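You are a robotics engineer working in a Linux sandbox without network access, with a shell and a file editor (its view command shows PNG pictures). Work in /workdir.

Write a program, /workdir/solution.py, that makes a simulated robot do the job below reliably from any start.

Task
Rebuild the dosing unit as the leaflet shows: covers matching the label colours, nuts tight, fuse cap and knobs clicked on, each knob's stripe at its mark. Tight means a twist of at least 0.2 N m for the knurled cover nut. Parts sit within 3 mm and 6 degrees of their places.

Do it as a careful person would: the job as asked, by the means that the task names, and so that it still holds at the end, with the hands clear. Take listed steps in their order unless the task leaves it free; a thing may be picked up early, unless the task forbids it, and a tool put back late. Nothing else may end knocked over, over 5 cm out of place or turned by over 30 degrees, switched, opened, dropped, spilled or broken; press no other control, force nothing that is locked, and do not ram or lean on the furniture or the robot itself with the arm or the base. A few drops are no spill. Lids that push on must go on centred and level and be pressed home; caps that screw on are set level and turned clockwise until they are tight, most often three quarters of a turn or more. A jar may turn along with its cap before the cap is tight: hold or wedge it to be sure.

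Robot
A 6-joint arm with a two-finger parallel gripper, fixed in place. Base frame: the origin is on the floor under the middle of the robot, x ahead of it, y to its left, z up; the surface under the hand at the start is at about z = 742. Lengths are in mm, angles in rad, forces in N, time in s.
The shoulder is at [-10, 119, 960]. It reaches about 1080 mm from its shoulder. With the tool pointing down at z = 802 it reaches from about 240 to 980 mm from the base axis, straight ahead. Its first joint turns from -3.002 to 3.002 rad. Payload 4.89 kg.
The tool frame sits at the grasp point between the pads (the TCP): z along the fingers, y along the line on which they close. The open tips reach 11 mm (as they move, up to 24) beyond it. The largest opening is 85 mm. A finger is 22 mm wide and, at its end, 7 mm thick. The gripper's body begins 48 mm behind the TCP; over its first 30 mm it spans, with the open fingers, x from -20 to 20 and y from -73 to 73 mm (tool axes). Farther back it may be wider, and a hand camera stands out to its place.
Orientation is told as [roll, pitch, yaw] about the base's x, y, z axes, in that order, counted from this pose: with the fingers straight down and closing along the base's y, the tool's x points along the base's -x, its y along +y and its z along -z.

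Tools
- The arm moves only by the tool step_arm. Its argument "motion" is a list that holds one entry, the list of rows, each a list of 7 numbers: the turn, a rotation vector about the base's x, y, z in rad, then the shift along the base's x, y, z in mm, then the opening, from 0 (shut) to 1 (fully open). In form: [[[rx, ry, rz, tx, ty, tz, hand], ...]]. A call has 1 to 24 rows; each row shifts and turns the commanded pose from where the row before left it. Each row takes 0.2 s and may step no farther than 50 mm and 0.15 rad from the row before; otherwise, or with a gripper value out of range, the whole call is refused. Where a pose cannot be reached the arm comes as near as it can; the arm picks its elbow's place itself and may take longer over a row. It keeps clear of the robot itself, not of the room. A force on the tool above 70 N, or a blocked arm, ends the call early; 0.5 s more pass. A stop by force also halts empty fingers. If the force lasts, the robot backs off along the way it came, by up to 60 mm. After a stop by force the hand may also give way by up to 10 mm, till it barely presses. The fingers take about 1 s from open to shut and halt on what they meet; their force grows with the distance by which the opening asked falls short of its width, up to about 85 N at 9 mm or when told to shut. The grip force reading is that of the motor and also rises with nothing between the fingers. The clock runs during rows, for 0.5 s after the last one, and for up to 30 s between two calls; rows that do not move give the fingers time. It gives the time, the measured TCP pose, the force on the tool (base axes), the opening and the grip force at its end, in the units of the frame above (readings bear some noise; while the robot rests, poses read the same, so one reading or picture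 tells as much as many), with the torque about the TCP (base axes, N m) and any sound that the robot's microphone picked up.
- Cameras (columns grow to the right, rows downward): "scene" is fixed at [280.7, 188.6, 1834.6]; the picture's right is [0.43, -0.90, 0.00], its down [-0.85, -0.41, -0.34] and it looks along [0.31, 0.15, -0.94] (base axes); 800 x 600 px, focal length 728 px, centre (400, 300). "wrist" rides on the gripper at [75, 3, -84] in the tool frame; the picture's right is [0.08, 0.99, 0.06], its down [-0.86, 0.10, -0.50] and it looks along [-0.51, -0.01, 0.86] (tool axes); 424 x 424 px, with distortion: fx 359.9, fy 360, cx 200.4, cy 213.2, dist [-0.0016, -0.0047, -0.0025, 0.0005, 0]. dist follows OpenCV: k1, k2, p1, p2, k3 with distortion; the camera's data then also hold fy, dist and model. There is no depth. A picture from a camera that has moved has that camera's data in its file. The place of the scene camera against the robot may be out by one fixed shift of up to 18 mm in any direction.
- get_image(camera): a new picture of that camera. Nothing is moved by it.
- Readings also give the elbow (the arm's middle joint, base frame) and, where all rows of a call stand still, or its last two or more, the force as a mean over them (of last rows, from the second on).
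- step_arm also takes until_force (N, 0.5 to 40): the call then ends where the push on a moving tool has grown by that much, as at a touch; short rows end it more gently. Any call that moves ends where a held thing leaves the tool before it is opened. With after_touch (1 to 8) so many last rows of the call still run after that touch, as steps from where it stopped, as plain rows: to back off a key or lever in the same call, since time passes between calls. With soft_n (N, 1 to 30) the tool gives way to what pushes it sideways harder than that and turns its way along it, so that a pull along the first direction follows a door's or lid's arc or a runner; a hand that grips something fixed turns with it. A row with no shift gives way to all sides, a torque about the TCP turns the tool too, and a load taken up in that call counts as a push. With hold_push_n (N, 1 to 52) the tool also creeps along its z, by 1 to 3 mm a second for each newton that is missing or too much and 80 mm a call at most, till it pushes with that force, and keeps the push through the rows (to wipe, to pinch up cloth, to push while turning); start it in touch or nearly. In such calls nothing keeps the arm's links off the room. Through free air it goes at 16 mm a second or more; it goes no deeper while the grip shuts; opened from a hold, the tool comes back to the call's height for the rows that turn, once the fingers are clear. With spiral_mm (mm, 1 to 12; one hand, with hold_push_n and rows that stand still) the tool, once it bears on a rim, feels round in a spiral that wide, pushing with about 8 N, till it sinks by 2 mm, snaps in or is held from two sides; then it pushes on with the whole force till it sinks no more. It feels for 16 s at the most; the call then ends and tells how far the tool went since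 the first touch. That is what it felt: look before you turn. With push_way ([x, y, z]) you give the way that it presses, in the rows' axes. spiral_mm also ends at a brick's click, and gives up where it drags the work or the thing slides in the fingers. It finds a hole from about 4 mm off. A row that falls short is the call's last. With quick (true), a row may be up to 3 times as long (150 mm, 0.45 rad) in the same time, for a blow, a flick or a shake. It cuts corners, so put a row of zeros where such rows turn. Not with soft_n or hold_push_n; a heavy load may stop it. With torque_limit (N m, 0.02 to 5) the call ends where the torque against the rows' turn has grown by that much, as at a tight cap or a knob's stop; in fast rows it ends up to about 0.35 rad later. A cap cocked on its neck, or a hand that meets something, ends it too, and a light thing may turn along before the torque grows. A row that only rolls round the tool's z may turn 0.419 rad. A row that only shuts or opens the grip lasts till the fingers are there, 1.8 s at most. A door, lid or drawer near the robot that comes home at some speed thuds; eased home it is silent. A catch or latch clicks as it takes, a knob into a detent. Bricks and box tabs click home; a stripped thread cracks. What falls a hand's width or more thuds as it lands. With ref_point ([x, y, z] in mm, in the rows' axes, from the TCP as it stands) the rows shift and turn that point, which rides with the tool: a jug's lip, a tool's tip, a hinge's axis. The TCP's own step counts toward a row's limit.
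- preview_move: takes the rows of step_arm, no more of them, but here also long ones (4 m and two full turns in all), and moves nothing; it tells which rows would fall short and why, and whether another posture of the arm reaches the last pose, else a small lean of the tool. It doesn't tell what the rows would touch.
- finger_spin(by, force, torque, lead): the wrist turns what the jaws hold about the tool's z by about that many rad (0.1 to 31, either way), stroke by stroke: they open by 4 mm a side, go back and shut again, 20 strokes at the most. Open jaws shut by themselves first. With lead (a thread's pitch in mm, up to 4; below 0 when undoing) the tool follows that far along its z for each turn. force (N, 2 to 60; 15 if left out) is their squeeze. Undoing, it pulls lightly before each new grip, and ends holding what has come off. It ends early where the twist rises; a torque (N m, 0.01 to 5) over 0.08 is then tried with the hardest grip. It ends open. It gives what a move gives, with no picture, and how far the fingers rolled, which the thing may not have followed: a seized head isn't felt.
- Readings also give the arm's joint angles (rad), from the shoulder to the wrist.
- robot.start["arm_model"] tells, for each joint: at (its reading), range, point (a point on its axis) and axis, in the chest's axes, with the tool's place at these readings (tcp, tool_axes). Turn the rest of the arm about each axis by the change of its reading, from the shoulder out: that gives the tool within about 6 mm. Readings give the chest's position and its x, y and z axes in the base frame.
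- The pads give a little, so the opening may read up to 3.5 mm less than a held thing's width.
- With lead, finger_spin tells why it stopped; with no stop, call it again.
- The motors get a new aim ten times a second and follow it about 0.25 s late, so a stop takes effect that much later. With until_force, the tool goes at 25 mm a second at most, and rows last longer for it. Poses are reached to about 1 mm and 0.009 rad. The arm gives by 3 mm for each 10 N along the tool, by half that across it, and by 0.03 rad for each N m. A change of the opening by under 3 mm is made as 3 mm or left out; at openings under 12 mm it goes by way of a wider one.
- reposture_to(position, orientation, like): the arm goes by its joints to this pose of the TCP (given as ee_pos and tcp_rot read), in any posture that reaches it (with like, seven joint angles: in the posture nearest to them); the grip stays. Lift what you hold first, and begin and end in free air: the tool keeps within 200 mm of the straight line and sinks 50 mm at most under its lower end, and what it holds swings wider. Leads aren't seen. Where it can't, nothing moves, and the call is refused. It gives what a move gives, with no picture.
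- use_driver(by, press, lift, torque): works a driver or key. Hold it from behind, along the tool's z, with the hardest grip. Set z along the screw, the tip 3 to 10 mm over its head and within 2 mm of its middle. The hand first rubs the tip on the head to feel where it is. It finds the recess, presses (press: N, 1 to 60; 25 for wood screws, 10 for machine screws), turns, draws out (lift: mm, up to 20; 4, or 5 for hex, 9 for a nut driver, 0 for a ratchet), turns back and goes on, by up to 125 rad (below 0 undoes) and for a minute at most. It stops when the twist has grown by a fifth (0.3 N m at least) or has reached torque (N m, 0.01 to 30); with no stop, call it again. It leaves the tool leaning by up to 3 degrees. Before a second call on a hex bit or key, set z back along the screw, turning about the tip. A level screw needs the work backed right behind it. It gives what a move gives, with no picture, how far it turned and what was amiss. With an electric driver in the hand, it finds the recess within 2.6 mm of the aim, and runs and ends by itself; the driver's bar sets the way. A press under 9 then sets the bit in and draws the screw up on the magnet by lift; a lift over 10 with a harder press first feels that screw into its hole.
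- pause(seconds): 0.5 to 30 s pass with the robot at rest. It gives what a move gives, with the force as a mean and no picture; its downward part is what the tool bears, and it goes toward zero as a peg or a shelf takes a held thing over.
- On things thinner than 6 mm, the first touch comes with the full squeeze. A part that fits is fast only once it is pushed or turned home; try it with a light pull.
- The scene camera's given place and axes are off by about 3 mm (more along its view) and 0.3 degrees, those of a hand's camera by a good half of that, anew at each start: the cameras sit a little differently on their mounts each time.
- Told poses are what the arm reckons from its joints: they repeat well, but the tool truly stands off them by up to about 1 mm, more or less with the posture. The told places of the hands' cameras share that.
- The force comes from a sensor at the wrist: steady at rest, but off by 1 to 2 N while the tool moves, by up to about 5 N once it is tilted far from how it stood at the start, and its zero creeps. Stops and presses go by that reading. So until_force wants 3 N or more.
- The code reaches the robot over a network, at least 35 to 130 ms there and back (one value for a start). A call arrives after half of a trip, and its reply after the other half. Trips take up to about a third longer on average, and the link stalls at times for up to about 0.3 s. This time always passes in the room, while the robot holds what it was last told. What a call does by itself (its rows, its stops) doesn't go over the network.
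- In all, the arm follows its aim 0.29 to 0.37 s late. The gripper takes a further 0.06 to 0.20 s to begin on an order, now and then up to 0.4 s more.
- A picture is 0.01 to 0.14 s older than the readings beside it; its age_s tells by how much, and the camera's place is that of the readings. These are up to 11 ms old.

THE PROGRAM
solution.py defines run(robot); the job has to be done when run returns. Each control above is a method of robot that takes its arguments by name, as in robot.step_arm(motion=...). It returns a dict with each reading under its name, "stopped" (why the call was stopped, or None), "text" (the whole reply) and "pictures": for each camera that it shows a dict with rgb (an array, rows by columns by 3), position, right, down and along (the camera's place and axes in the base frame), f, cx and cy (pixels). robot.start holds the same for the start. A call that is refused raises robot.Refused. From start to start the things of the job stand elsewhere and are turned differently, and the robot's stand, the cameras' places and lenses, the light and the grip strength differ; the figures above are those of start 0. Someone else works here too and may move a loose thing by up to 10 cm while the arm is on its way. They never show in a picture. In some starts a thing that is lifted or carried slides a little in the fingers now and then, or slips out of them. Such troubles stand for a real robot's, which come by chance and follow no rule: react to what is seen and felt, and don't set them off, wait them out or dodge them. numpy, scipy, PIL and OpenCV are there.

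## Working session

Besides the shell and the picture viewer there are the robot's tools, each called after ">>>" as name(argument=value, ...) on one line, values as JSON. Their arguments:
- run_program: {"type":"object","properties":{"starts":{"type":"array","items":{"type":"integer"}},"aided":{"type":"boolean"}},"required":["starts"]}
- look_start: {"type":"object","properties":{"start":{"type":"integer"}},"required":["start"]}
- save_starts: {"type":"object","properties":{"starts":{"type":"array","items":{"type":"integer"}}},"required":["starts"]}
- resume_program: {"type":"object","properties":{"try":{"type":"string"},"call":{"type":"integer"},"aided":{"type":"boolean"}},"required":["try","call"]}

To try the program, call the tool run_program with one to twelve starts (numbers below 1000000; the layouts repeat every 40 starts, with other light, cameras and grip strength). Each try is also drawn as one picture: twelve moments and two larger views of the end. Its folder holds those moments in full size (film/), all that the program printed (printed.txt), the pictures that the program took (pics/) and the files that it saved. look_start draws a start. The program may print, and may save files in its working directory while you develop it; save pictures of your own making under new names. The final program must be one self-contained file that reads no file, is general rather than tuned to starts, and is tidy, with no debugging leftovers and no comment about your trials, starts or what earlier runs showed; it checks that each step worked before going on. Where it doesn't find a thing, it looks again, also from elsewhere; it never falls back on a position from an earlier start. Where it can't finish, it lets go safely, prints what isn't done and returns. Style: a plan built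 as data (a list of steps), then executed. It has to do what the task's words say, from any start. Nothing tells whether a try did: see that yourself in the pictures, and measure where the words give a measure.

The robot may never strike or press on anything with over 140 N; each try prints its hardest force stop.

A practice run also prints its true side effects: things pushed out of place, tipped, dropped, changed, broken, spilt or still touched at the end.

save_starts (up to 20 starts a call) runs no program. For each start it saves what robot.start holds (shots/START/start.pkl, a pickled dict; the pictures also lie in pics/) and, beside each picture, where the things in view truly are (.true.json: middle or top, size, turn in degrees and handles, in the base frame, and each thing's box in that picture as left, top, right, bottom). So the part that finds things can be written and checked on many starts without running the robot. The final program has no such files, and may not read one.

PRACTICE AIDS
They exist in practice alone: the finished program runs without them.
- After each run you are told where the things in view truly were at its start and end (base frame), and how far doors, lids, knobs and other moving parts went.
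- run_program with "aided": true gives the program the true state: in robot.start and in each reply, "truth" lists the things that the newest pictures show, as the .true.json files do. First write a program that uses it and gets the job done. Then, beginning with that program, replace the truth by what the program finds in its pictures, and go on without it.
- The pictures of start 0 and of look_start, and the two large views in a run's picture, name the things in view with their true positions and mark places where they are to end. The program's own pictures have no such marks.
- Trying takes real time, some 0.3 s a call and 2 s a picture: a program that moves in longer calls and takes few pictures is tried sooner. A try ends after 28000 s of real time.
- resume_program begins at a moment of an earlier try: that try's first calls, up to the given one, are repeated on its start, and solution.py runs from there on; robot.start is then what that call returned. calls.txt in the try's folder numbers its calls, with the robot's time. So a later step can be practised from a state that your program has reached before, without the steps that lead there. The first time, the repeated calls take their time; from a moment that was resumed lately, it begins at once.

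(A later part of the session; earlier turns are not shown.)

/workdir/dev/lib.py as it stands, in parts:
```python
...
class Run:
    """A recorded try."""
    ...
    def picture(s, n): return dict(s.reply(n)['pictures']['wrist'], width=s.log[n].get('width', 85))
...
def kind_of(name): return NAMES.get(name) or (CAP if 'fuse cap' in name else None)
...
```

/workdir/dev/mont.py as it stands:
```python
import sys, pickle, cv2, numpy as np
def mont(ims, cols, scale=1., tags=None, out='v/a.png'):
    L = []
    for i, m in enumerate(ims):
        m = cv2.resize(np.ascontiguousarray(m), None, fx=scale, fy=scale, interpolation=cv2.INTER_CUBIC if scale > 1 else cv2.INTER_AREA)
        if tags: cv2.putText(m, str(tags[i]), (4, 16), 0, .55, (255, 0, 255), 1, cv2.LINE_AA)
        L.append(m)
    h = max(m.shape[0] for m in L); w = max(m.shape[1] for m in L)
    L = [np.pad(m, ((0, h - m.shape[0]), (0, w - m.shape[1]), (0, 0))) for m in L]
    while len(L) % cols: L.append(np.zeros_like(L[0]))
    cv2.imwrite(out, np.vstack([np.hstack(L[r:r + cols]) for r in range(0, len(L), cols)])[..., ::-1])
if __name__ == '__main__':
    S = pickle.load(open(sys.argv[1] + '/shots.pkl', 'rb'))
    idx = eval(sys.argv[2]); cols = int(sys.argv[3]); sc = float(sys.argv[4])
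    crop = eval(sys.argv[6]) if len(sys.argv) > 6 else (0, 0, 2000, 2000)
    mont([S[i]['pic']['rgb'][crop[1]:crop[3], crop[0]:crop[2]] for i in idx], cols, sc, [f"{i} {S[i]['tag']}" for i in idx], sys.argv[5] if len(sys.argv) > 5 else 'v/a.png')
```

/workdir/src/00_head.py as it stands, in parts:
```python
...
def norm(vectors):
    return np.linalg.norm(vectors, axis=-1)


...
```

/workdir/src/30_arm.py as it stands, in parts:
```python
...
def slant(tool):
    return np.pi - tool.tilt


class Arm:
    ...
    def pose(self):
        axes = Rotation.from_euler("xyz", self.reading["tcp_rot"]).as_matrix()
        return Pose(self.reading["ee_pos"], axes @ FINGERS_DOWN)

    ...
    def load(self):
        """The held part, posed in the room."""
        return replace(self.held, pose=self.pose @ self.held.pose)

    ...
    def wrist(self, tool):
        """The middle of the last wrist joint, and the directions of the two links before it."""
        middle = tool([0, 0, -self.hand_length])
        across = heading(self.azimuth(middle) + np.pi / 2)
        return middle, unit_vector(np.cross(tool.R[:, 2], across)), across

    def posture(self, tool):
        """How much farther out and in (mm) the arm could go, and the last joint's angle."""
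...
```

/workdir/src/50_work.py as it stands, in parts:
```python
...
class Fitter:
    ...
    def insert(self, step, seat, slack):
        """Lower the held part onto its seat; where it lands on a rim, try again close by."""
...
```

```bash
cd /workdir; cat src/50_work.py src/60_plan.py
```

```text
# ---------------------------------------------------------------------------------- grasps

LEANS = np.radians([-60, -50, -40, -32, -20, 0, 20, 32, 40, 50, 60])
ATTEMPTS = 8
NUT_TORQUE = 0.3
THREAD_PITCH = 1.0
HEIGHT_TOLERANCE = 2.2
STRIPE_TOLERANCE = np.radians(2.5)
SIDE_STEPS = [radius * heading(angle) for radius, count in ((1.2, 6), (2.2, 10))
              for angle in all_turns(1, 360 / count)]


@dataclass(frozen=True)
class Grasp:
    tool: Pose                  # in the part's frame
    width: float
    cost: float = 0.0
    landing: Pose = Pose()      # how the part is set down if it is not fitted at once

    @property
    def opening(self):
        return min(self.width + 9, FULLY_OPEN)


def grasps(part, leans=(0.0,)):
    """The ways to take a part from its top, leaning about the line on which the jaws close."""
    kind, hold = part.kind, np.array(part.kind.hold)
    if kind is TUBE:
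        holds = [(hold, 0, kind.width, 0)]
        if any(leans):
            holds += [(hold + [x, 0, 0], 0, kind.width, 1.5) for x in (-20, 20)]
            holds += [(hold, np.pi / 2, BRIDGE_LENGTH, 0), (np.array([0, -5, 1.5]), np.pi / 2, 60.2, 8)]
    else:
        holds = [(hold + aside * heading(yaw), yaw, kind.width, abs(aside) / 2)
                 for yaw, aside in product(all_turns(2, 10), (0, -6, 6))]
    for (tips, yaw, width, cost), flip, lean in product(holds, (0, np.pi), leans):
        width *= part.scale
        tool = tool_pose(tips * part.scale + UP * 12, yaw + flip, lean * heading(yaw + np.pi / 2))
        depth = (12 - 11 * abs(np.sin(lean))) / np.cos(lean) - tip_reach(width)
        yield Grasp(tool @ Pose([0, 0, depth]), width, cost)


def righting_grasps(part):
    """The ways to take a toppled part across its widest points and swing it towards upright.

    A part that is upside down only gets half way at the first go.
    """
    corners, swing, yaw = part.corners, part.pose.tilt, bearing(part.pose.R[:, 2])
    yaws = part.pose.yaw + all_turns(1, 30) if swing > 2.9 else [yaw, yaw + np.pi][:1 + part.kind.reversible]
    if swing > 2:
        swing = np.pi / 2 if 90 in part.kind.tilts else 2.0
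    for yaw, flip, extra in product(yaws, (0, np.pi), (0, -0.25, 0.25)):
        across = heading(yaw + np.pi / 2)
        extent, width = corners @ across, np.ptp(corners @ across)
        a, b = (corners[abs(extent - end) < 0.6].mean(0) for end in (extent.min(), extent.max()))
        if norm(b - a) < min(1.01 * width, FULLY_OPEN - 6):
            swung = turn(-swing * across)
            tool = tool_pose((a + b) / 2, yaw + flip, (swing / 2 + extra) * across) @ Pose([0, 0, 8])
            for up in (UP, swung[2]):
                lowest = (tool([[-11, 0, 0], [11, 0, 0]]) @ up).min()
                tool = tool.shifted(up * max((corners @ up).min() + 1.2 - lowest, 0))
            turned = replace(part, pose=Pose(R=swung) @ part.pose)
            yield Grasp(part.pose.inverse() @ tool @ Pose([0, 0, -tip_reach(width)]), width,
                        landing=turned.pose.shifted(-turned.foot))


def alike(kind):
    """The turns about its axis that leave a part as it was."""
    return [Pose(R=yawed(angle)) for angle in all_turns(1, 360 / (kind.fold or 24))]


def stands(spot):
    return [Pose(spot, yawed(angle)) for angle in all_turns(1, 20)]


# ------------------------------------------------------------------------------ handling

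class Fitter:
    """Carries out the steps of the plan."""

    def __init__(self, robot):
        self.arm = Arm(robot)
        self.bench = Bench(robot, self.arm)
        self.rest_pose = self.arm.pose
        self.placed = None      # the part that was let go on its seat, until it is fastened
        self.last_hold = None   # how it lay in the hand, and the opening then

    def seat(self, step):
        unit = self.bench.unit
        return Pose(unit.at(step.seat.p), unit.pose.R @ step.seat.R)

    def seats(self, step):
        return [self.seat(step) @ spin for spin in alike(step.kind)]

    def merit(self, tool, opening, *reliefs):
        """How well the hand fits at this pose; minus infinity if it cannot get there."""
        if not (self.arm.reaches(tool) and self.arm.reaches(tool.shifted(45 * UP))):
            return -np.inf
        gaps = np.array([relief.clearance(tool, opening) for relief in reliefs])
        return (4 * np.sum(np.sqrt(np.clip(gaps, 0, 9)) + np.minimum(gaps, 0))
                + min(self.bench.arm_headroom(tool), 0) - 0.4 * self.arm.posture(tool)[2] ** 2)

    def choose_grasp(self, part, view, choices, goals):
        """The best grasp by which to bring the part to one of the goal poses, if any will do."""
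        bench = self.bench
        known = bench.relief(part.middle, part.foot[2] - 0.5, but=part)
        solids = [points for thing in [part, *bench.loose] for points in thing.solids()]
        cluttered = known.with_clutter(view.without(bench.unit.at(UNIT_BULK)), bench.table, solids)
        there = bench.relief(goals[0].p, bench.table - 0.5, but=part)
        takes = []
        for grasp in choices:
            tool = part.pose @ grasp.tool
            lean = max(slant(tool), slant(grasp.landing @ grasp.tool))
            merit = self.merit(tool, grasp.opening, known, cluttered)
            takes.append((merit - 3 * lean - grasp.cost, grasp))
        options = [(merit + self.merit(goal @ grasp.landing @ grasp.tool, grasp.opening, there), grasp)
                   for merit, grasp in sorted(takes, key=lambda take: -take[0])[:36] for goal in goals]
        merit, grasp = max(options, key=lambda option: option[0], default=(-np.inf, None))
        if np.isfinite(merit): print("grasp", round(merit, 1), "lean", round(slant(part.pose @ grasp.tool), 2), "cost", grasp.cost, "gaps", [round(float(r.clearance(part.pose @ grasp.tool, grasp.opening)), 1) for r in (known, cluttered)])  # DEV
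        return grasp if np.isfinite(merit) else None

    def choose_goal(self, goals):
        """The index of that goal pose of the held part which suits the hand best."""
        arm, there = self.arm, self.bench.relief(goals[0].p, self.bench.table - 5)
        return np.argmax([self.merit(arm.carrying_to(goal), arm.width + 9, there) for goal in goals])

    def pick(self, part, view, grasp):
        arm, bench = self.arm, self.bench
        bench.loose = [other for other in bench.loose if not other.overlaps(part)] + [part]
        self.bench.fly(part.pose @ grasp.tool @ Pose([0, 0, -45]), max(grasp.opening, 50))
        close = arm.view()
        seen = fit([close], part, spans=(8, 6, 4, 3, 2))[0]
        if part.kind is HUB and part.upright:
            seen = with_rollers_found([view, close], seen)
        print("pregrasp", round(seen.score, 2), seen.pose.p - part.pose.p, np.degrees(wrap(seen.pose.yaw - part.pose.yaw)).round(1))  # DEV
        note("pregrasp", seen)  # DEV
        if seen.score < 0.35:
            raise Setback(f"the {part.kind.name} is no longer where it was")
        tool = seen.pose @ grasp.tool
        arm.travel(tool @ Pose([0, 0, -28]), opening=grasp.opening, pace=10, rest=2)
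        arm.move(tool, pace=5, until_force=8)
        # Next to a tray's rim, the top edge of an upright part is enough to hold it by.
        overlap = part.kind.height * part.scale - seen.pose.inverse()(arm.tips)[2]
        if norm(arm.pose.p - tool.p) > 2.5 and not (part.upright and overlap > 1.5):
            bench.bumps += [arm.pose(box(-9, 9, y - 3, y + 3, 18, 24))
                            for y in (-arm.width / 2 - 4, arm.width / 2 + 4)]
            raise Setback(f"the fingers met something beside the {part.kind.name}")
        arm.grip(0)
        if not -4 < arm.width - grasp.width < 2:
            arm.grip(grasp.opening)
            raise Setback(f"the fingers missed the {part.kind.name}")
        bench.loose.remove(part)
        bench.forget(part.middle, part.kind.radius + 40)
        in_hand = arm.pose.inverse() @ seen.pose
        in_hand.p[1] = grasp.tool.inverse().p[1]
        arm.held = replace(seen, pose=in_hand, ground="unknown")

    def let_go(self):
        """Open the fingers and draw them back off the part."""
        arm = self.arm
        arm.ease_off()
        self.last_hold, arm.held = (arm.held, arm.width), None
        arm.grip(arm.width + 9)
        arm.travel(arm.pose @ Pose([0, 0, -38]), pace=10)

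    def set_down(self, spot, landing=Pose()):
        """Put the held part on a free spot."""
        arm, goals = self.arm, [stand @ landing for stand in stands(spot)]
        goal = goals[self.choose_goal(goals)]
        tool = arm.carrying_to(goal)
        self.bench.fly(tool.shifted(25 * UP))
        arm.move(tool.shifted(-8 * UP), pace=1.5, until_force=4)
        print("set down at", arm.pose.p - tool.p)  # DEV
        self.bench.expect(arm.held, goal)
        self.let_go()

    def restand(self, part):
        """Fetch a part that lies on its side or too far off, and stand it up within easy reach."""
        spot = self.bench.free_spot(part)
        part, view = self.bench.locate(part.kind)
        choices = grasps(part, LEANS) if part.upright else righting_grasps(part)
        grasp = self.choose_grasp(part, view, choices, stands(spot))
        if not grasp:
            raise Setback(f"the {part.kind.name} is out of reach")
        self.pick(part, view, grasp)
        self.set_down(spot, grasp.landing)

    def take(self, step):
        """Pick up a part for the step in a way that lets it go onto its seat."""
        for _ in range(5):
            part, view = self.bench.locate(step.kind)
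            grasp = part.upright and self.choose_grasp(part, view, grasps(part), self.seats(step))
            if grasp:
                return self.pick(part, view, grasp)
            self.restand(part)
        raise Setback(f"the {step.kind.name} could not be stood up within reach")

    def measure_load(self, view):
        """Find the held part in the picture.

        A shift towards the camera looks much like a slide out of the fingers; a small one is
        taken for the former, a large one for the latter.
        """
        load, frame = self.arm.load, view.tool.R
        spin, yaws = (0.1, (0, -0.07, 0.07)) if load.kind.fold in (1, 2) else (0.0, (0,))
        sliding = freedom((0.1, 1, 5), (0, 0, spin), frame=frame)
        fits = [fit([view], load.moved(-drop * UP, yaw), sliding, (6, 4, 3, 2))[0]
                for drop, yaw in product((0, -3, 3, 6, 9, 12), yaws)]
        found = max(fits, key=lambda part: part.score - 0.01 * norm(part.pose.p - load.pose.p))
        print("slide fits", [(round(h.score, 2), round((load.pose.p - h.pose.p)[2], 1)) for h in fits[::len(yaws)]])  # DEV
        if abs(found.pose.p[2] - load.pose.p[2]) < 2:
            found = replace(found, pose=found.pose.raised_to(load.pose.p[2]))
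        found = fit([view], found, freedom((2, 1, 0), (0, 0, spin), frame=frame), (5, 4, 3, 2))[0]
        print("held", round(found.score, 2), (found.pose.p - load.pose.p) @ frame, np.degrees(wrap(found.pose.yaw - load.pose.yaw)).round(1))  # DEV
        if found.score > 0.35:
            self.arm.held = replace(found, pose=view.tool.inverse() @ found.pose)

    def line_up(self, step):
        """Hover over the seat, measure it and the held part, and turn the part to match it."""
        arm, bench = self.arm, self.bench
        hover = UP * (step.joint.rim + 16)
        for _ in range(3):
            best = self.choose_goal(self.seats(step))
            bench.fly(arm.carrying_to(self.seats(step)[best].shifted(hover)))
            view = arm.view()
            self.measure_load(view)
            unit = fit([arm.past_load(view)], bench.unit, freedom((3, 3, 0), (0, 0, 0.01)),
                       (10, 8, 6, 4, 3, 2))[0]
            print("unit", round(unit.score, 2), unit.at(step.seat.p) - self.seat(step).p, np.degrees(wrap(unit.pose.yaw - bench.unit.pose.yaw)).round(2))  # DEV
            note("hover", arm.load, unit)  # DEV
            if unit.score > 0.37:
                bench.unit = unit
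                seat = self.seats(step)[best]
                if step.kind.fold and abs(wrap(seat.yaw - arm.load.pose.yaw)) * step.kind.radius > 0.4:
                    arm.travel(arm.carrying_to(seat.shifted(hover)), rest=2)
                return seat
            bench.find_unit()
        raise Setback("the seat could not be made out")

    def insert(self, step, seat, slack):
        """Lower the held part onto its seat; where it lands on a rim, try again close by."""
        arm, joint, scale = self.arm, step.joint, self.bench.unit.scale
        arm.sounds = ""
        tries = [(0 * UP, twist) for twist in (0, *joint.twists)] + [(aside, 0) for aside in SIDE_STEPS]
        gap, twisted = joint.rim * scale + 1, 0
        for aside, twist in tries:
            aim = Pose(seat.p + aside + UP * (gap + 4), yawed(twist) @ seat.R)
            rise = UP * (aim.p - arm.load.pose.p)
            if twist != twisted:
                arm.travel(arm.pose.shifted(rise), arm.carrying_to(aim), pace=3, rest=2)
                rise, twisted = 0 * UP, twist
            arm.shift(rise, aim.p - arm.load.pose.p, pace=4, rest=1)
            self.check_load()
            trim = aim.p - UP - arm.load.pose.p
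            for force in joint.pushes:
                arm.shift(trim, trim - UP * (gap + 4 + 0.6 * force), pace=2.5, until_force=force)
                self.check_load()
                gap, trim = arm.load.pose.p[2] - seat.p[2], -UP
                print("touch at", arm.load.pose.p - seat.p, np.degrees(wrap(arm.load.pose.yaw - seat.yaw)).round(1), arm.force)  # DEV
                if gap < joint.inside * scale + slack:
                    return
                if gap > joint.rim * scale - 0.6:
                    break
        raise Setback(f"the {step.kind.name} did not go in")

    def check_load(self):
        if self.arm.width < 4:
            raise Setback(f"the {self.arm.held.kind.name} slipped out of the fingers")

    def excess(self, step):
        """How far the finger tips are from the top of the seated part."""
        top = np.multiply([*step.kind.hold[:2], step.kind.height], self.bench.unit.scale)
        return self.arm.tips - self.seat(step)(top)

    def feel_top(self, step):
        """Touch the part on its seat with the shut finger tips; return how much too high it stands."""
        arm = self.arm
        if arm.opening:
            arm.grip(0)
        else:
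            arm.ease_off()
            arm.shift(4 * UP, pace=4)
        offset = self.excess(step)
        arm.shift(-at_height(offset, 0), -offset - 9 * UP, pace=3, until_force=10)
        excess = self.excess(step)[2]
        self.placed.pose.p[2] = self.seat(step).p[2] + max(excess, 0)
        print("top at", round(excess, 1), arm.sounds)  # DEV
        return excess

    def check_height(self, step):
        excess = self.feel_top(step)
        if abs(excess) > HEIGHT_TOLERANCE:
            raise Setback(f"the {step.kind.name} stands {excess:.0f} mm off its height")

    def press(self, forces, done):
        """Press on with each of the forces in turn, until `done()` holds."""
        arm = self.arm
        for force in forces:
            if done():
                break
            if force <= 52:
                arm.move(rest=8, hold_push_n=force)
            else:
                arm.shift(-UP * np.clip(0.4 * (force - arm.force[2]), 0, 5), pace=1.5, rest=3)
            print("pressed", force, arm.force, arm.tips, arm.sounds)  # DEV

    def take_back(self):
        """Grip the part on its seat again, as it was held before."""
        arm, (part, width) = self.arm, self.last_hold
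        tool = self.placed.pose @ part.pose.inverse()
        above = tool.shifted(35 * UP)
        arm.travel(arm.pose.raised_to(above.p[2]), pace=10)
        arm.travel(above, opening=width + 12, rest=4)
        arm.shift(tool.p - arm.pose.p, pace=4, until_force=8)
        arm.grip(0)
        arm.held = part

    def is_fast(self):
        """Whether the held part resists a light pull."""
        return not self.arm.shift(8 * UP, pace=1.5, until_force=5) and self.arm.width > 4

    def lay(self, step):
        """Press the part home if it stands proud."""
        if abs(self.feel_top(step)) > HEIGHT_TOLERANCE / 2:
            self.press(step.joint.presses, lambda: self.excess(step)[2] < 0.3)
            self.check_height(step)

    def click(self, step):
        """Press the part until it is heard to snap on, or else is felt to be fast."""
        arm = self.arm
        if not -HEIGHT_TOLERANCE < self.feel_top(step) < step.joint.inside:
            raise Setback(f"the {step.kind.name} does not sit on its seat")
        self.press(step.joint.presses, lambda: "snap" in arm.sounds)
        self.check_height(step)
        if "snap" not in arm.sounds:
            self.take_back()
            if not self.is_fast():
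                raise Setback(f"the {step.kind.name} did not click on")
            self.let_go()

    def screw(self, step):
        """Run the nut down its stud and tighten it."""
        arm = self.arm
        for _ in range(5):
            start = tool_pose(self.seat(step).p + UP * (5 + tip_reach(NUT.width)),
                              yaw_and_lean(arm.pose)[0])
            arm.travel(start.shifted(16 * UP), opening=NUT.width + 10, pace=10, rest=1)
            arm.travel(arm.pose.shifted(start.p - arm.pose.p), pace=4, until_force=8)
            if DEV_SKIP_SPIN(step): arm.travel(arm.pose.shifted(30 * UP)); return  # DEV
            stop = arm.spin(by=24, force=30, torque=NUT_TORQUE, lead=THREAD_PITCH)
            print("spun", self.seat(step).inverse()(arm.pose([0, 0, tip_reach(21)])))  # DEV
            if "rose to the torque" in stop:
                arm.travel(arm.pose.shifted(20 * UP), pace=10)
                return self.check_height(step)
            if "nothing" in stop:
                raise Setback("the nut is not on its stud")
        raise Setback("the nut did not come tight")

    def aim_stripe(self, step):
        """Look at the knob, and turn it until its stripe points at the mark."""
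        arm, seat = self.arm, self.seat(step)
        knob = Thing(KNOB, seat, self.bench.unit.scale)
        for _ in range(6):
            arm.travel(arm.pose.shifted(15 * UP))
            arm.travel(arm.pose.raised_to(seat.p[2] + 80), opening=FULLY_OPEN, rest=5)
            view = arm.view()
            seen = best_of(fit([view], knob.moved(yaw=yaw), freedom((3, 3, 0), (0, 0, 0.1)),
                               (8, 6, 4, 3, 2))[0] for yaw in all_turns(1, 15))
            error = wrap(seen.pose.yaw - seat.yaw)
            print("check", round(seen.score, 2), seen.pose.p - seat.p, np.degrees(error).round(1))  # DEV
            note("check", seen)  # DEV
            if seen.score < PLAUSIBLE:
                raise Setback("the knob's stripe could not be made out")
            if abs(error) < STRIPE_TOLERANCE:
                return
            self.take_back()
            twist = Pose(seen.pose.p, yawed(-np.clip(error, -0.8, 0.8))) @ Pose(-seen.pose.p)
            arm.travel(twist @ arm.pose, rest=2, torque_limit=0.25)
            self.let_go()
        raise Setback("the knob's stripe does not stay at its mark")

    def recover(self):
        """After a setback, lift the part off; if it is gone or fast on its seat, lift the bare hand."""
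        arm, bench = self.arm, self.bench
        arm.ease_off()
        if self.placed and not arm.held:
            self.take_back()
        elif arm.held:
            arm.grip(0)
        if self.placed and self.is_fast():
            return self.let_go()
        if arm.held and arm.width < 4:
            print("LOST at", arm.load.pose.p)  # DEV
            bench.expect(arm.held, Pose(at_height(arm.tips, bench.table)))
            bench.forget(arm.tips, 400)
            bench.lost.add(arm.held.kind)
            arm.held = None
        self.placed = None
        arm.move(arm.within_reach(arm.pose.shifted(40 * UP)), pace=10)

    def perform(self, step):
        """Fetch the part, set it on its seat and fasten it, trying again after setbacks."""
        print("=====", step.kind.name, step.seat.p)  # DEV
        arm, bench, misfits = self.arm, self.bench, 0
        for attempt in range(ATTEMPTS):
            try:
                if attempt:
                    self.recover()
                if arm.held and misfits in (2, 4):
                    self.set_down(bench.free_spot(arm.load))
                if not (arm.held or self.placed):
                    self.take(step)
                if not self.placed:
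                    seat, misfits = self.line_up(step), misfits + 1
                    self.insert(step, seat, slack=0.8 if misfits > 1 else 0.0)
                    self.placed = arm.load
                    self.let_go()
                for action in step.joint.actions:
                    action(self, step)
                self.placed = None
                return bench.add_to_unit(step.kind, step.seat)
            except Setback as setback:
                print(f"{step.name}: {setback}")
                print(f"SETBACK {setback}")  # DEV
        raise Setback(f"the {step.name} could not be fitted")

    def withdraw(self):
        """Put down whatever is still held, and take the hand clear."""
        arm, bench = self.arm, self.bench
        try:
            arm.ease_off()
            if arm.held and self.is_fast():
                self.let_go()
            elif arm.held and arm.width > 4:
                self.set_down(bench.free_spot(arm.load))
            bench.fly(self.rest_pose, FULLY_OPEN)
        except Setback as setback:
            print(f"The hand could not be withdrawn: {setback}.")
# ------------------------------------------------------------------------------------ plan

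@dataclass(frozen=True)
class Joint:
    """How a part goes onto its seat."""
    rim: float              # this far above its seat, a part that is set off centre comes to a stop
    inside: float           # from this far above its seat on, it is guided and can be let go
    actions: tuple = (Fitter.lay,)  # what is done with it after that
    pushes: tuple = (12,)   # forces with which it is set in while held
    presses: tuple = (25,)  # and with which it is then pressed home
    twists: tuple = ()      # turns to try if it does not go in


PUSH_FIT = (25, 40, 52, 52, 58, 62)
IN_TRACK = Joint(16, 6.5)
ON_SHAFT = Joint(12, 7.5, twists=tuple(0.09 * k * way for k in range(1, 9) for way in (1, -1)))
OVER_STUDS = Joint(16, 9)
THREAD = Joint(11, 8.1, (Fitter.screw,), pushes=(10,))
IN_HOLDER = Joint(23, 20.3, pushes=(8, 20), presses=PUSH_FIT)
CAP_CATCH = Joint(25, 6, (Fitter.click,), presses=PUSH_FIT)
KNOB_CATCH = Joint(10, 6, (Fitter.click, Fitter.aim_stripe), presses=PUSH_FIT)


@dataclass(frozen=True)
class Step:
    name: str
    kind: Kind
    seat: Pose          # in the unit's frame
    joint: Joint


def make_plan(colours):
    """The leaflet's steps, given the label colour of each pump."""
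    pumps = list(zip(("left pump", "middle pump", "right pump"), BAYS))
    return [
        *(Step(f"tube of the {pump}", TUBE, Pose([x, PUMP_Y, 0]), IN_TRACK) for pump, x in pumps),
        *(Step(f"hub of the {pump}", HUB, Pose([x, PUMP_Y, 0]), ON_SHAFT) for pump, x in pumps),
        *(Step(f"{colour} cover of the {pump}", COVERS[colour],
               Pose([x, PUMP_Y, 16], yawed(STUD_ANGLE)), OVER_STUDS)
          for (pump, x), colour in zip(pumps, colours)),
        *(Step(f"{stud} nut of the {pump}", NUT, Pose([*stud_place(x, side), 21]), THREAD)
          for pump, x in pumps for stud, side in (("rear", -1), ("front", 1))),
        Step("fuse", FUSE, Pose([HOLDER_X, KNOB_Y, 0]), IN_HOLDER),
        Step("fuse cap", CAP, Pose([HOLDER_X, KNOB_Y, 13.5]), CAP_CATCH),
        *(Step(f"knob of the {pump}", KNOB, Pose([x, KNOB_Y, 0]), KNOB_CATCH) for pump, x in pumps),
    ]


def label_colours(views, unit):
    """The colour of each bay's label."""
    spots = np.array([[x, LABEL_Y + y, 0] for x in range(-30, 31, 2) for y in (-5, 0, 5)])
    labels = [np.vstack([view.colours(points)[view.shows(points)] for view in views])
              for points in (unit.at(spots + [bay, 0, 0]) for bay in BAYS)]
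    return max(permutations(COVERS), key=lambda colours: sum(
        may_be(seen, [PAINT_NAMES.index(colour)]).mean() for seen, colour in zip(labels, colours)))


def run(robot):
    fitter = Fitter(robot)
    plan = []
    try:
        views = fitter.bench.survey()
        plan = make_plan(label_colours(views, fitter.bench.unit))
        while plan:
            fitter.perform(plan[0])
            del plan[0]
        print("The dosing unit is rebuilt.")
        print("ALL DONE")  # DEV
    except Setback as setback:
        print(f"Stopped, as {setback}.")
        print("Not done:", ", ".join(step.name for step in plan) or "the whole job")
        print("FAILED", setback)  # DEV
    if fitter.bench.unit and not fitter.arm.held: fitter.bench.look(fitter.bench.unit.pose.p, 330, pitch=0.3)  # DEV
    fitter.withdraw()
```

```bash
cd /workdir; cat dev/tr.py dev/show.sh; cat dev/wrap.py dev/drop.py; ls runs | tail -20; python3 - <<'E'
import pickle
s=pickle.load(open('shots/0/start.pkl','rb'))
print(s['arm_model'])
E
```

```text
from lib import *
# tr.py run first last name-fragments
r=Run('runs/'+sys.argv[1]); p=None; keys=sys.argv[4].split(',')
for e in r.log[int(sys.argv[2]):int(sys.argv[3])+1]:
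    R=e['reply']
    if 'ee_pos' not in R: continue
    p=R['ee_pos']; T=[min([t for t in R['truth'] if k in t['name']],key=lambda t:norm(np.subtract(t['centre'],p)),default=None) for k in keys]
    print(e['n'],e['who'][-1][:7],*[f'{k[:5]}{v}' for k,v in e['kw'].items() if k!='motion'],*p,'r',*np.degrees(R['tcp_rot']).round(1),'F',*np.round(R['contact_force']).astype(int),'w',R['width'],R.get('heard',''),'STOP' if R['stopped'] else '','|',*[' '.join(str(int(x)) for x in t['centre']+[t['yaw'],t['tilt']])+' |' for t in T if t])
#!/bin/bash
# show.sh run [pattern of call lines to keep]
grep -v '^ *$' runs/$1/printed.txt | awk -v p="${2:-NOTHING}" '!/^  #/ || $0 ~ p' | sed -E 's/perform\///; s/ t[0-9.]+ \[[^]]*\] \[[^]]*\]//' | cut -c1-${3:-330}
import pickle as _pk, time as _tm, traceback as _tb
np.set_printoptions(precision=2, suppress=True, linewidth=200, legacy='1.25')
_KNOWN = {'time_s','ee_pos','tcp_rot','contact_force','moment','width','grasp_force','stopped','text','pictures','joint angles','elbow','chest position','chest axes','truth','arm_model',"joints allow a turn about the tool's z of",'mean force'}
class _Rec:
    def __init__(s, r): s.r = r; s.start = r.start; s.Refused = r.Refused; s.n = 0; s.log = [dict(n=0, call='start', kw={}, reply=s.slim(r.start))]
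    def slim(s, r):
        d = {k: v for k, v in r.items() if k != 'pictures'}
        d['pictures'] = {c: {k: v for k, v in p.items() if k != 'rgb'} for c, p in (r.get('pictures') or {}).items()}
        return d
    def __getattr__(s, name):
        def call(**kw):
            r = getattr(s.r, name)(**kw); s.n += 1
            who = [f.name for f in _tb.extract_stack()[:-1] if f.name not in ('move', 'call', 'spin', 'travel', 'run', '_run', '<module>', 'picture', 'view', '<listcomp>', '<genexpr>')][-2:]
            s.log.append(dict(n=s.n, call=name, kw=kw, who=who, reply=s.slim(r)))
            if 'ee_pos' in r:
                print(f"  #{s.n} {'/'.join(who)} {name if name != 'step_arm' else len(kw['motion'][0])} { {k: v for k, v in kw.items() if k != 'motion'} or ''} t{r['time_s']} {r['ee_pos']} {r['tcp_rot']} F{r['contact_force']} Mz{r['moment'][2]} w{r['width']}/{r['grasp_force']}", {k: str(v).replace("the force on the tool changed by as much as was asked; the commanded pose now lies on the row's line, as far along as the tool got", 'TOUCH') for k, v in r.items() if k not in _KNOWN} or '')
            else: print(f"  #{s.n} {'/'.join(who)} {name}")
            return r
        return call
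NOTES = []; _R = []
def note(tag, *things): NOTES.append((tag, _R[0].n, [(t.kind.name, t.pose.p, t.pose.R, t.scale, t.ground, t.score, t.shape.solids if t.kind is UNIT else None) for t in things]))
_run = run
def run(robot):
    rec = _Rec(robot); t0 = _tm.time(); _R[:] = [rec]
    try: _run(rec)
    finally:
        _pk.dump(dict(log=rec.log, notes=NOTES), open('log.pkl', 'wb')); print('real', round(_tm.time() - t0), 'cpu', round(_tm.process_time()))
        print('\n' * 1 + ' ' * 2600)
NOTES = []
def DEV_SKIP_SPIN(step): return step.seat.p[0] < 100
import traceback as _tb2
_D = dict(step=None, done=True, rng=None, lost=False)
_perform = Fitter.perform
def _perform2(self, step):
    if _D['rng'] is None: _D['rng'] = np.random.default_rng(int(self.bench.table * 1000))
    _D.update(step=step, done=_D['rng'].random() > 0.75, lost=False)
    try: _perform(self, step)
    except Setback as s:
        print('FAILED', s); self.placed = None
        if self.arm.held: self.withdraw()
Fitter.perform = _perform2
_locate = Bench.locate
def _locate2(self, kind):
    if _D['lost']: raise Setback('given up')
    try: return _locate(self, kind)
    except Setback as s:
        _D['lost'] = 'was found' in str(s); raise
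Bench.locate = _locate2
_call = Arm.call
def call(self, control, **kw):
    who = [f.name for f in _tb2.extract_stack()]
    if not _D['done'] and self.held and 'line_up' in who and 'fly' in who and len(kw['motion'][0]) > 5:
        rows = kw['motion'][0]; k = int(_D['rng'].integers(1, min(len(rows) - 3, 6))); _D['done'] = True
        _call(self, control, motion=[rows[:k] + [r[:6] + [(self.width + 10) / 85] for r in rows[k:k + 3]]])
        self.reading = dict(self.reading, stopped=f'DROP {k}/{len(rows)}')
    else: _call(self, control, **kw)
Arm.call = call
_restand = Fitter.restand
def restand(self, part): _D['restood'] = _D['step']; _restand(self, part)
Fitter.restand = restand
def DEV_SKIP_SPIN(step): return _D.get('restood') is not step
016_start1037
017_start1002
018_start1004
018_start1006
018_start1007
018_start1008
018_start1009
018_start1011
018_start1012
018_start1013
018_start1014
018_start1015
018_start1016
018_start1037
019_start1013
020_start1017
020_start1018
020_start1019
020_start1020
020_start1021
{'at': [0.52849, -0.18396, 0.0, 2.00521, 1.82143, 1.5701, 0.52918], 'range': [[-2.96706, 2.96706], [-1.65806, 1.95477], [0.0, 0.0], [0.03491, 2.86234], [-1.15192, 4.76475], [-2.96706, 2.96706], [-3.05433, 3.05433]], 'point': [[60.0, 0.0, 0.0], [-9.6, 119.2, 0.0], [-9.6, 119.2, 0.0], [-10.6, -33.1, 417.8], [317.3, 158.3, 320.7], [253.3, 268.0, 320.7], [339.6, 318.5, 220.7]], 'axis': [[0.0, 0.0, 1.0], [-0.5042, 0.8636, 0.0], [0.0, 0.0, 0.0], [-0.5042, 0.8636, 0.0], [0.5042, -0.8636, 0.0], [-0.8636, -0.5042, -0.0002], [-0.0002, 0.0008, -1.0]], 'slides': [False, False, False, False, False, False, False], 'tcp': [339.6, 318.6, 78.7], 'tool_axes': [[-1.0, 0.0008, 0.0002], [0.0008, 1.0, 0.0008], [-0.0002, 0.0008, -1.0]]}
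```

```bash
cd /workdir; cat dev/lib.py
```

```text
import glob, pickle, sys, json
for f in sorted(glob.glob('/workdir/src/*.py')): exec(compile(open(f).read(), f, 'exec'))
sys.path.insert(0, '/workdir/dev')
from mont import mont
np.set_printoptions(precision=2, suppress=True, linewidth=170, legacy='1.25')
def shot_view(s, fix=Pose()):
    if 'dist' not in s['pic']: return View(s['pic'], camera_pose(s['pic']))
    tool = Pose(s['ee'], Rotation.from_euler('xyz', s['rot']).as_matrix() @ FINGERS_DOWN)
    return View(s['pic'], camera_pose(s['pic']) @ fix, tool, s['width'])
def overlay(view, items, z=2, crop=None):
    im = cv2.resize(np.clip(view.rgb, 0, 255).astype(np.uint8), None, fx=z, fy=z, interpolation=cv2.INTER_CUBIC)
    fr = cv2.resize(view.free, None, fx=z, fy=z, interpolation=cv2.INTER_NEAREST)
    im[cv2.morphologyEx(fr, cv2.MORPH_GRADIENT, np.ones((2, 2), np.uint8)) > 0] = (0, 255, 255)
    for t in items:
        o = trace(view, t)
        for p in (view.project(t.at(o.points(t.shape))) + .5) * z - .5:
            cv2.circle(im, tuple(np.round(p * 16).astype(int)), 12, (255, 0, 255), -1, cv2.LINE_AA, 4)
    if crop:
        c = (view.project(items[0].at(items[0].shape.points.mean(0))) * z).astype(int); r = int(crop * z)
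        im = np.pad(im, ((r, r), (r, r), (0, 0))); c = np.clip(c, 0, view.free.shape[0] * z)
        im = im[int(c[1]):int(c[1]) + 2 * r, int(c[0]):int(c[0]) + 2 * r]
    return im
def fit_dims(views, make, dims, poses, scale, free_pose, cam=False, ground='unknown', spans=(6, 4, 3, 2, 2, 1.5, 1.5), fixed=()):
    """poses: list of (pose, [view idx])"""
    from scipy.optimize import least_squares
    keys = [k for k in dims if k not in fixed]; x = np.r_[[dims[k] for k in keys], np.zeros(6 + 6 * len(poses))]; x0 = x.copy(); n = len(keys)
    sig = np.r_[np.full(n, 3.), np.array([3, 3, 3, .005, .005, .005]) * (1 if cam else 1e-4), np.concatenate([np.maximum(f, 1e-6) for f in free_pose])]
    def unpack(x): return make(**{**dims, **dict(zip(keys, x[:n]))}), Pose().nudged(x[n:n + 6]), [p.nudged(x[n + 6 + 6 * i:n + 12 + 6 * i]) for i, (p, _) in enumerate(poses)]
    base = [v.camera for v in views]
    for span in spans:
        sh, fix, ps = unpack(x); D = []
        for i, (_, idx) in enumerate(poses):
            for j in idx:
                v = views[j]; v.camera = base[j] @ fix
                o = trace(v, Thing(UNIT, ps[i], scale, ground, shape=sh)); pl = v.project(ps[i](o.points(sh) * scale))
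                off, st = find_edges(v, o, pl, span)
                D.append((i, j, o, pl + o.normals * off[:, None], np.sqrt(np.clip(st / 15, 0, 1) * o.lengths / 4)))
        def res(y):
            x = x0 + y * sig; sh, fix, ps = unpack(x)
            return np.concatenate([w * ((views[j].project(ps[i](o.points(sh) * scale), base[j] @ fix) - t) * o.normals).sum(1) for i, j, o, t, w in D] + [y * .5])
        r = least_squares(res, (x - x0) / sig, loss='cauchy', f_scale=span / 4, diff_step=None, max_nfev=8); x = x0 + r.x * sig
    sh, fix, ps = unpack(x)
    for v, b in zip(views, base): v.camera = b @ fix
    print('rms', np.sqrt(np.mean(r.fun ** 2)), {k: round(float(v), 2) for k, v in zip(keys, x)}, 'fix', x[n:n + 6] * [1, 1, 1, 1e3, 1e3, 1e3], [(p.p, np.degrees(p.yaw).round(2)) for p in ps])
    return sh, fix, ps
class Run:
    """A recorded try."""
    def __init__(s, d):
        s.dir = d; D = pickle.load(open(d + '/log.pkl', 'rb')); s.log, s.notes = D['log'], D['notes']
        s.start = s.reply(0); s.arm = Arm(s); s.pics = []; w = 85
        for e in s.log:
            w = e['reply'].get('width', w)
            if e['n'] and 'wrist' in e['reply']['pictures']: s.pics.append(e['n']); e['width'] = w
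        for n in s.notes:
            if n[0] == 'calib':
                s.arm.mount = Pose(n[1], n[2]); s.unit = Thing(UNIT, Pose(n[3], n[4]), n[5], 'deck'); s.scale = n[5]; s.table = n[3][2] - 60 * n[5]
        s.truth = s.start.get('truth')
    def reply(s, n):
        r = dict(s.log[n]['reply']); out = {}
        for c, p in r['pictures'].items():
            k = sum(c in e['reply']['pictures'] for e in s.log[:n]); f = sorted(glob.glob(f'{s.dir}/pics/*_{c}.png'), key=lambda f: int(f.split('/')[-1].split('_')[0]))[k]
            assert norm(np.array(json.load(open(f[:-3] + 'json'))['position']) - p['position']) < .2, (n, f)
            out[c] = dict(p, rgb=cv2.imread(f)[..., ::-1])
        r['pictures'] = out
        return r
    def picture(s, n): return dict(s.reply(n)['pictures']['wrist'], width=s.log[n].get('width', 85))
    def view(s, n): return s.arm.view(s.picture(n))
    def by(s, who): return [n for n in s.pics if who in s.log[n]['who']]
NAMES = {'cream squeeze tube': TUBE, 'orange roller hub': HUB, 'red pump cover': COVERS['red'], 'blue pump cover': COVERS['blue'], 'yellow pump cover': COVERS['yellow'], 'ceramic fuse': FUSE, 'knurled cover nut': NUT, 'black speed knob': KNOB}
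def kind_of(name): return NAMES.get(name) or (CAP if 'fuse cap' in name else None)
def all_truth(r, upto=10**9):
    T = []
    for e in r.log[:upto]:
        for t in e['reply'].get('truth') or []:
            if kind_of(t['name']) and not any(norm(np.subtract(t['centre'], u['centre'])) < 5 for u in T): T.append(t)
    return T
KINDS = {k.name: k for k in (UNIT, TUBE, HUB, *COVERS.values(), NUT, FUSE, CAP, KNOB)}
def noted(r, tag): return [(n[1], [Thing(KINDS[k], Pose(p, R), s, g, sc, Shape(so) if so else None) for k, p, R, s, g, sc, so in n[2]]) for n in r.notes if n[0] == tag]
NOTES = []
def note(*a): pass
def fitter_of(r):
    f=Fitter(r); f.arm.mount=r.arm.mount; b=f.bench; b.unit=r.unit; b.table=b.cells[...,2]=r.table; return f
```

```bash
cd /workdir; cat > dev/oor.py <<'E'
from lib import *
import re
for d in sorted(glob.glob('runs/*')):
    try: log=pickle.load(open(d+'/log.pkl','rb'))['log']
    except Exception: continue
    last=None
    for i,e in enumerate(log):
        R=e['reply']; k=[k for k in R if 'out of reach' in k]
        if k:
            if last is not None and norm(np.subtract(R['ee_pos'],last))<15: continue
            last=R['ee_pos']
            try: r=Run(d); a=r.arm; a.reading=R; po=np.array(a.posture(a.pose)); w=a.wrist(a.pose)[0]-a.origin
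            except Exception as x: continue
            print(d[5:8],d[-4:],e['n'],np.round(R['ee_pos']).astype(int),'sl',round(slant(a.pose),2),'J',np.array(R['joint angles'])[[0,1,3,4,5,6]],'el',np.round(R['elbow']).astype(int),'po',po.round(0),re.sub(r'row \d+:? ?','',R[k[0]])[:32])
E
python3 dev/oor.py | head -70
```

```text
009 1003 188 [ 217 -126  961] sl 0.0 J [-1.41 -0.94  2.53  1.59  1.57 -1.13] el [  10  339 1212] po [569. -89.  -1.] (the arm would meet the robot's 
009 1003 190 [ 212 -113 1000] sl 0.0 J [-1.42 -0.99  2.44  1.45  1.57 -1.2 ] el [  15  352 1194] po [ 533. -100.   -1.] (the arm would meet the robot's 
009 1003 192 [ 205  -90 1036] sl 0.0 J [-1.46 -1.06  2.34  1.29  1.57 -1.32] el [  25  369 1169] po [ 499. -119.   -1.] (the arm would meet the robot's 
009 1003 194 [ 188  -38 1061] sl 0.01 J [-1.74 -1.28  2.25  0.97  1.58 -1.81] el [ 135  400 1081] po [ 465. -155.   -2.] (the arm can't take that pose fr
018 1016 397 [ -38  369 1020] sl 0.17 J [ 1.54 -0.18  2.02  1.7   1.67 -0.44] el [  51  -77 1378] po [383.   2.  -0.] (the arm would meet the robot's 
018 1016 452 [ -68  384 1018] sl 0.1 J [ 1.58 -0.16  2.02  1.77  1.61 -0.42] el [  53  -70 1379] po [383.   8.  -0.] (the arm would meet the robot's 
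018 1016 672 [ -52  386 1019] sl 0.09 J [ 1.55 -0.18  2.03  1.78  1.63 -0.42] el [  52  -74 1378] po [387.   3.  -0.] (the arm would meet the robot's 
020 1017 327 [ 104 -274 1007] sl 0.11 J [-1.95 -0.55  2.29  1.63  1.54 -0.32] el [ 148  204 1322] po [477.   6.  -0.] (the arm would meet the robot's 
020 1018 286 [ -42  357 1019] sl 0.22 J [ 1.56 -0.18  2.02  1.65  1.68 -0.31] el [  52  -74 1378] po [380.   4.  -0.] (the arm would meet the robot's 
020 1018 329 [ -48  340 1019] sl 0.29 J [ 1.57 -0.17  2.    1.57  1.68 -0.34] el [  53  -71 1379] po [376.   5.  -0.] (the arm would meet the robot's 
020 1018 419 [ -44  356 1019] sl 0.24 J [ 1.57 -0.17  2.01  1.64  1.7  -0.51] el [  53  -72 1379] po [379.   5.  -1.] (the arm would meet the robot's 
020 1018 471 [  25  408 1018] sl 0.07 J [ 1.34 -0.24  2.12  1.95  1.6   2.15] el [  30  -96 1373] po [416. -23.   2.] (the arm would meet the robot's 
020 1018 513 [ -26  359 1020] sl 0.26 J [ 1.56 -0.17  2.02  1.66  1.76 -0.5 ] el [  52  -72 1379] po [381.   4.  -0.] (the arm would meet the robot's 
020 1018 570 [ 254   65 1018] sl 0.15 J [-0.65 -1.03  2.39  1.34  1.43  0.63] el [-225  225 1180] po [ 516. -110.    1.] (the arm would meet the robot's 
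020 1018 611 [  89 -283 1017] sl 0.04 J [-1.96 -0.56  2.28  1.67  1.57 -1.15] el [ 152  207 1320] po [473.   4.  -1.] (the arm would meet the robot's 
020 1019 516 [ 103 -272 1012] sl 0.12 J [-1.94 -0.55  2.27  1.61  1.55 -0.35] el [ 147  204 1323] po [470.   8.  -0.] (the arm would meet the robot's 
020 1019 1160 [ 707 -126  855] sl 1.08 J [-0.4   1.42  0.07  0.41  1.57  0.  ] el [ 450 -156 1024] po [  0. 579.   0.] (joint 3 at its end (1 is at the
020 1019 1315 [ 728 -130  805] sl 0.99 J [-0.4   1.49  0.02  0.52  1.55  0.01] el [ 453 -157  996] po [ -0. 590.   0.] (joint 3 at its end (1 is at the
020 1019 1384 [ 716 -129  846] sl 1.03 J [-0.4   1.42  0.06  0.45  1.56  0.01] el [ 450 -157 1022] po [  1. 582.   0.] (joint 3 at its end (1 is at the
020 1019 1868 [ 117 -200 1016] sl 0.4 J [-1.94 -0.55  2.23  1.29  1.61  1.95] el [ 146  203 1324] po [457.   4.   2.] (the arm would meet the robot's 
020 1019 2143 [ 730 -132  808] sl 0.99 J [-0.4   1.48  0.03  0.52  1.54  0.01] el [ 452 -159  999] po [ -0. 590.   0.] (joint 3 at its end (1 is at the
020 1019 2317 [ 734 -148  852] sl 1.03 J [-0.26  1.41  0.09  0.54  2.02 -0.3 ] el [ 467 -100 1029] po [  1. 588.  -0.] (joint 3 at its end (1 is at the
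020 1020 562 [ 116 -189 1009] sl 0.46 J [-1.94 -0.53  2.25  1.26  1.63  2.16] el [ 143  199 1326] po [462.   5.   2.] (the arm would meet the robot's 
020 1020 1492 [ 130 -239 1008] sl 0.29 J [-2.05 -0.62  2.3   1.43  1.42 -1.23] el [ 179  217 1305] po [481. -16.  -1.] (the arm would meet the robot's 
020 1021 763 [  78 -222 1029] sl 0.3 J [-1.95 -0.56  2.21  1.4   1.72  1.24] el [ 149  206 1321] po [451.   5.   1.] (the arm would meet the robot's 
020 1021 803 [  91 -233 1027] sl 0.25 J [-1.95 -0.56  2.22  1.42  1.65  1.31] el [ 150  207 1320] po [453.   4.   1.] (the arm would meet the robot's 
020 1021 873 [ 107 -220 1028] sl 0.32 J [-1.94 -0.55  2.21  1.34  1.62  1.39] el [ 147  205 1322] po [448.   5.   1.] (the arm would meet the robot's 
020 1021 1003 [ 110 -242 1027] sl 0.23 J [-1.94 -0.56  2.22  1.43  1.57  1.02] el [ 149  208 1320] po [453.   4.   1.] (the arm would meet the robot's 
```

```bash
cd /workdir; grep -n "126 N" runs/020_start1021/printed.txt | head -2 | cut -c1-700; grep -n "out of reach" runs/020_start1017/printed.txt | head -4 | cut -c1-900
```

```text
1422:  #1057 pick/fly 10  t3628.0 [384.0, 437.7, 824.9] [0.007, -0.782, -1.492] F[-1.8, -2.2, 3.5] Mz0.09 w50.4/0.0 {'stops so far': '1, the hardest at 126 N', 'stopped in row 10': 'the force on the tool passed its limit at 126 N (the readings are from after the stop); the commanded pose is now the measured one'}
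1423:front nut of the right pump: the arm was stopped (stopped in row 10: the force on the tool passed its limit at 126 N (the readings are from after the stop); the commanded pose is now the measured one)
435:  #327 look/fly 6  t1270.7 [103.9, -274.0, 1006.7] [0.061, 0.089, -1.63] F[-0.1, -0.1, -1.1] Mz-0.02 w85.1/0.0 {'out of reach, approached as far as the arm can': "row 2 (row 2: the arm would meet the robot's body; short by 9.0 mm and 0.017 rad)"}
436:hub of the right pump: the arm was stopped (out of reach)
437:SETBACK the arm was stopped (out of reach)
486:  #375 look/fly 15  t1485.0 [94.1, -278.0, 1007.1] [0.065, 0.026, -0.855] F[0.4, 0.0, -0.6] Mz-0.01 w85.1/0.1 {'out of reach, approached as far as the arm can': "row 5 (row 5: the arm would meet the robot's body; short by 25.0 mm and 0.07 rad)"}
```

```bash
cd /workdir; sed -n 1385,1430p runs/020_start1021/printed.txt | cut -c1-200; python3 - <<'E'
import sys; sys.path.insert(0,'dev')
from lib import *
r=Run('runs/020_start1021')
print(r.unit.pose.p, np.degrees(r.unit.pose.yaw), r.table, r.scale)
for n in (1056,1057):
  print([ (t['name'][:12],np.round(t['centre']).astype(int).tolist(),t['tilt']) for t in r.log[n]['reply'].get('truth',[]) if 'nut' in t['name'] or not kind_of(t['name'])])
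ps=[n for n in r.pics if 1020<n<1058][-3:]
cv2.imwrite('v/a.png',np.hstack([r.picture(n)['rgb'][...,::-1] for n in ps])); print(ps)
E
```

```text
  #1028 look/fly 7  t3526.5 [227.5, 267.4, 893.5] [0.007, 0.494, 1.002] F[0.7, -1.1, 1.3] Mz-0.05 w85.1/0.0 
  #1029 locate/look get_image
locate nut 0.65 [200.4  211.88 760.02] (0.43, array([188.41, 212.5 , 760.02]), 90)
  #1030 look/fly 19  t3533.8 [243.1, 276.4, 897.9] [0.323, -0.23, -3.104] F[-0.1, -1.6, 0.5] Mz-0.03 w85.1/0.0 
  #1031 examine/look get_image
  #1032 look/fly 24  t3539.4 [234.0, 280.8, 897.7] [-0.326, 0.227, 0.014] F[-0.3, -1.1, 0.7] Mz-0.01 w85.1/0.2 
  #1033 look/fly 10  t3542.1 [230.0, 282.9, 897.6] [-0.323, -0.232, -1.145] F[0.1, -1.8, 1.2] Mz-0.03 w85.1/0.0 
  #1034 examine/look get_image
examined 6 0.34 [208.06 208.61 760.02] 90
  #1035 look/fly 23  t3555.3 [260.4, 268.1, 992.4] [0.298, 0.405, 1.667] F[0.2, -1.4, 0.8] Mz-0.04 w85.1/0.1 
  #1036 locate/look get_image
  #1037 look/fly 12  t3562.5 [227.9, 108.1, 892.8] [0.0, 0.503, 0.545] F[0.2, -0.2, 1.4] Mz0.0 w85.1/0.1 
  #1038 locate/look get_image
locate nut 0.59 [162.94  66.82 760.02] None
  #1039 look/fly 7  t3567.1 [244.4, 86.0, 992.6] [0.295, 0.405, 1.217] F[-0.6, -1.5, 0.4] Mz-0.05 w85.1/0.1 
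  #1040 locate/look get_image
  #1041 look/fly 10  t3573.5 [380.0, 384.9, 891.5] [0.005, 0.0, 0.871] F[0.3, -0.8, 0.6] Mz0.01 w85.1/0.4 
  #1042 locate/look get_image
locate nut 0.74 [389.   381.22 758.59] (0.59, array([392.08, 380.6 , 760.02]), 90)
  #1043 look/fly 18  t3579.6 [400.6, 381.6, 891.2] [0.0, -0.002, 3.054] F[-0.4, -0.6, 0.1] Mz0.01 w85.1/0.1 
  #1044 examine/look get_image
  #1045 look/fly 24  t3585.2 [396.4, 392.4, 891.1] [0.002, 0.0, -0.103] F[1.3, -0.8, 0.0] Mz0.01 w85.1/0.1 
  #1046 look/fly 10  t3587.9 [394.4, 397.6, 891.1] [0.002, 0.007, -1.342] F[0.5, -0.4, 0.3] Mz0.01 w85.1/0.1 
  #1047 examine/look get_image
examined 10 0.68 [389.25 381.25 758.43] 92
  #1048 look/fly 20  t3598.3 [272.3, 374.3, 972.3] [-0.004, 0.093, 1.039] F[0.0, -1.1, 0.3] Mz0.0 w85.1/0.0 
  #1049 free_spot/look get_image
  #1050 look/fly 6  t3603.5 [383.8, 380.4, 891.8] [0.005, 0.005, 0.86] F[-0.4, -0.4, 0.2] Mz0.0 w85.1/0.0 
  #1051 locate/look get_image
locate nut 0.6 [385.96 385.77 760.02] (0.79, array([388.88, 394.23, 760.02]), 90)
  #1052 look/fly 18  t3609.7 [396.2, 382.0, 891.9] [0.0, -0.005, 3.068] F[-0.1, -0.6, -0.1] Mz0.0 w85.1/0.0 
  #1053 examine/look get_image
  #1054 look/fly 24  t3615.4 [393.9, 393.5, 892.2] [-0.002, 0.003, -0.096] F[-0.6, -0.5, -0.6] Mz0.01 w85.1/0.0 
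  #1055 look/fly 10  t3618.0 [393.1, 398.4, 892.2] [0.0, 0.003, -1.332] F[0.8, -1.3, 0.1] Mz0.01 w85.1/0.1 
  #1056 examine/look get_image
examined 10 0.75 [387.97 394.74 757.4 ] 88
grasp -320.1 lean 0.77 cost 0.0 gaps [-27.7, -27.7]
  #1057 pick/fly 10  t3628.0 [384.0, 437.7, 824.9] [0.007, -0.782, -1.492] F[-1.8, -2.2, 3.5] Mz0.09 w50.4/0.0 {'stops so far': '1, the hardest at 126 N', 'stopped in row 10': 'the force on the tool p
front nut of the right pump: the arm was stopped (stopped in row 10: the force on the tool passed its limit at 126 N (the readings are from after the stop); the commanded pose is now the measured one)
SETBACK the arm was stopped (stopped in row 10: the force on the tool passed its limit at 126 N (the readings are from after the stop); the commanded pose is now the measured one)
FAILED the front nut of the right pump could not be fitted
===== fuse [ 48. -58.   0.]
  #1058 look/fly 2  t3629.1 [383.8, 437.4, 892.3] [0.004, -0.777, -1.488] F[0.6, -2.0, -0.1] Mz0.0 w50.4/0.0 {'stops so far': '1, the hardest at 126 N'}
  #1059 look/fly 18  t3633.4 [543.0, -34.7, 922.1] [0.0, 0.0, -0.08] F[0.2, -0.7, 0.6] Mz0.02 w85.1/0.0 {'stops so far': '1, the hardest at 126 N'}
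  #1060 locate/look get_image
locate fuse 0.88 [550.85 -39.56 752.99] (0.82, array([550.88, -39.37, 752.99]), 0)
[568.53 369.88 809.12] -0.9298419686030946 748.9940693758181 1.0021671627173183
[('white dosing', [569, 368, 796], 0), ('knurled cove', [625, 422, 843], 0), ('knurled cove', [608, 377, 843], 0), ('knurled cove', [530, 423, 843], 0), ('knurled cove', [434, 424, 843], 0)]
[('white dosing', [569, 368, 796], 0), ('knurled cove', [625, 422, 843], 0), ('knurled cove', [608, 377, 843], 0), ('knurled cove', [530, 423, 843], 0), ('knurled cove', [434, 424, 843], 0)]
[1051, 1053, 1056]
```

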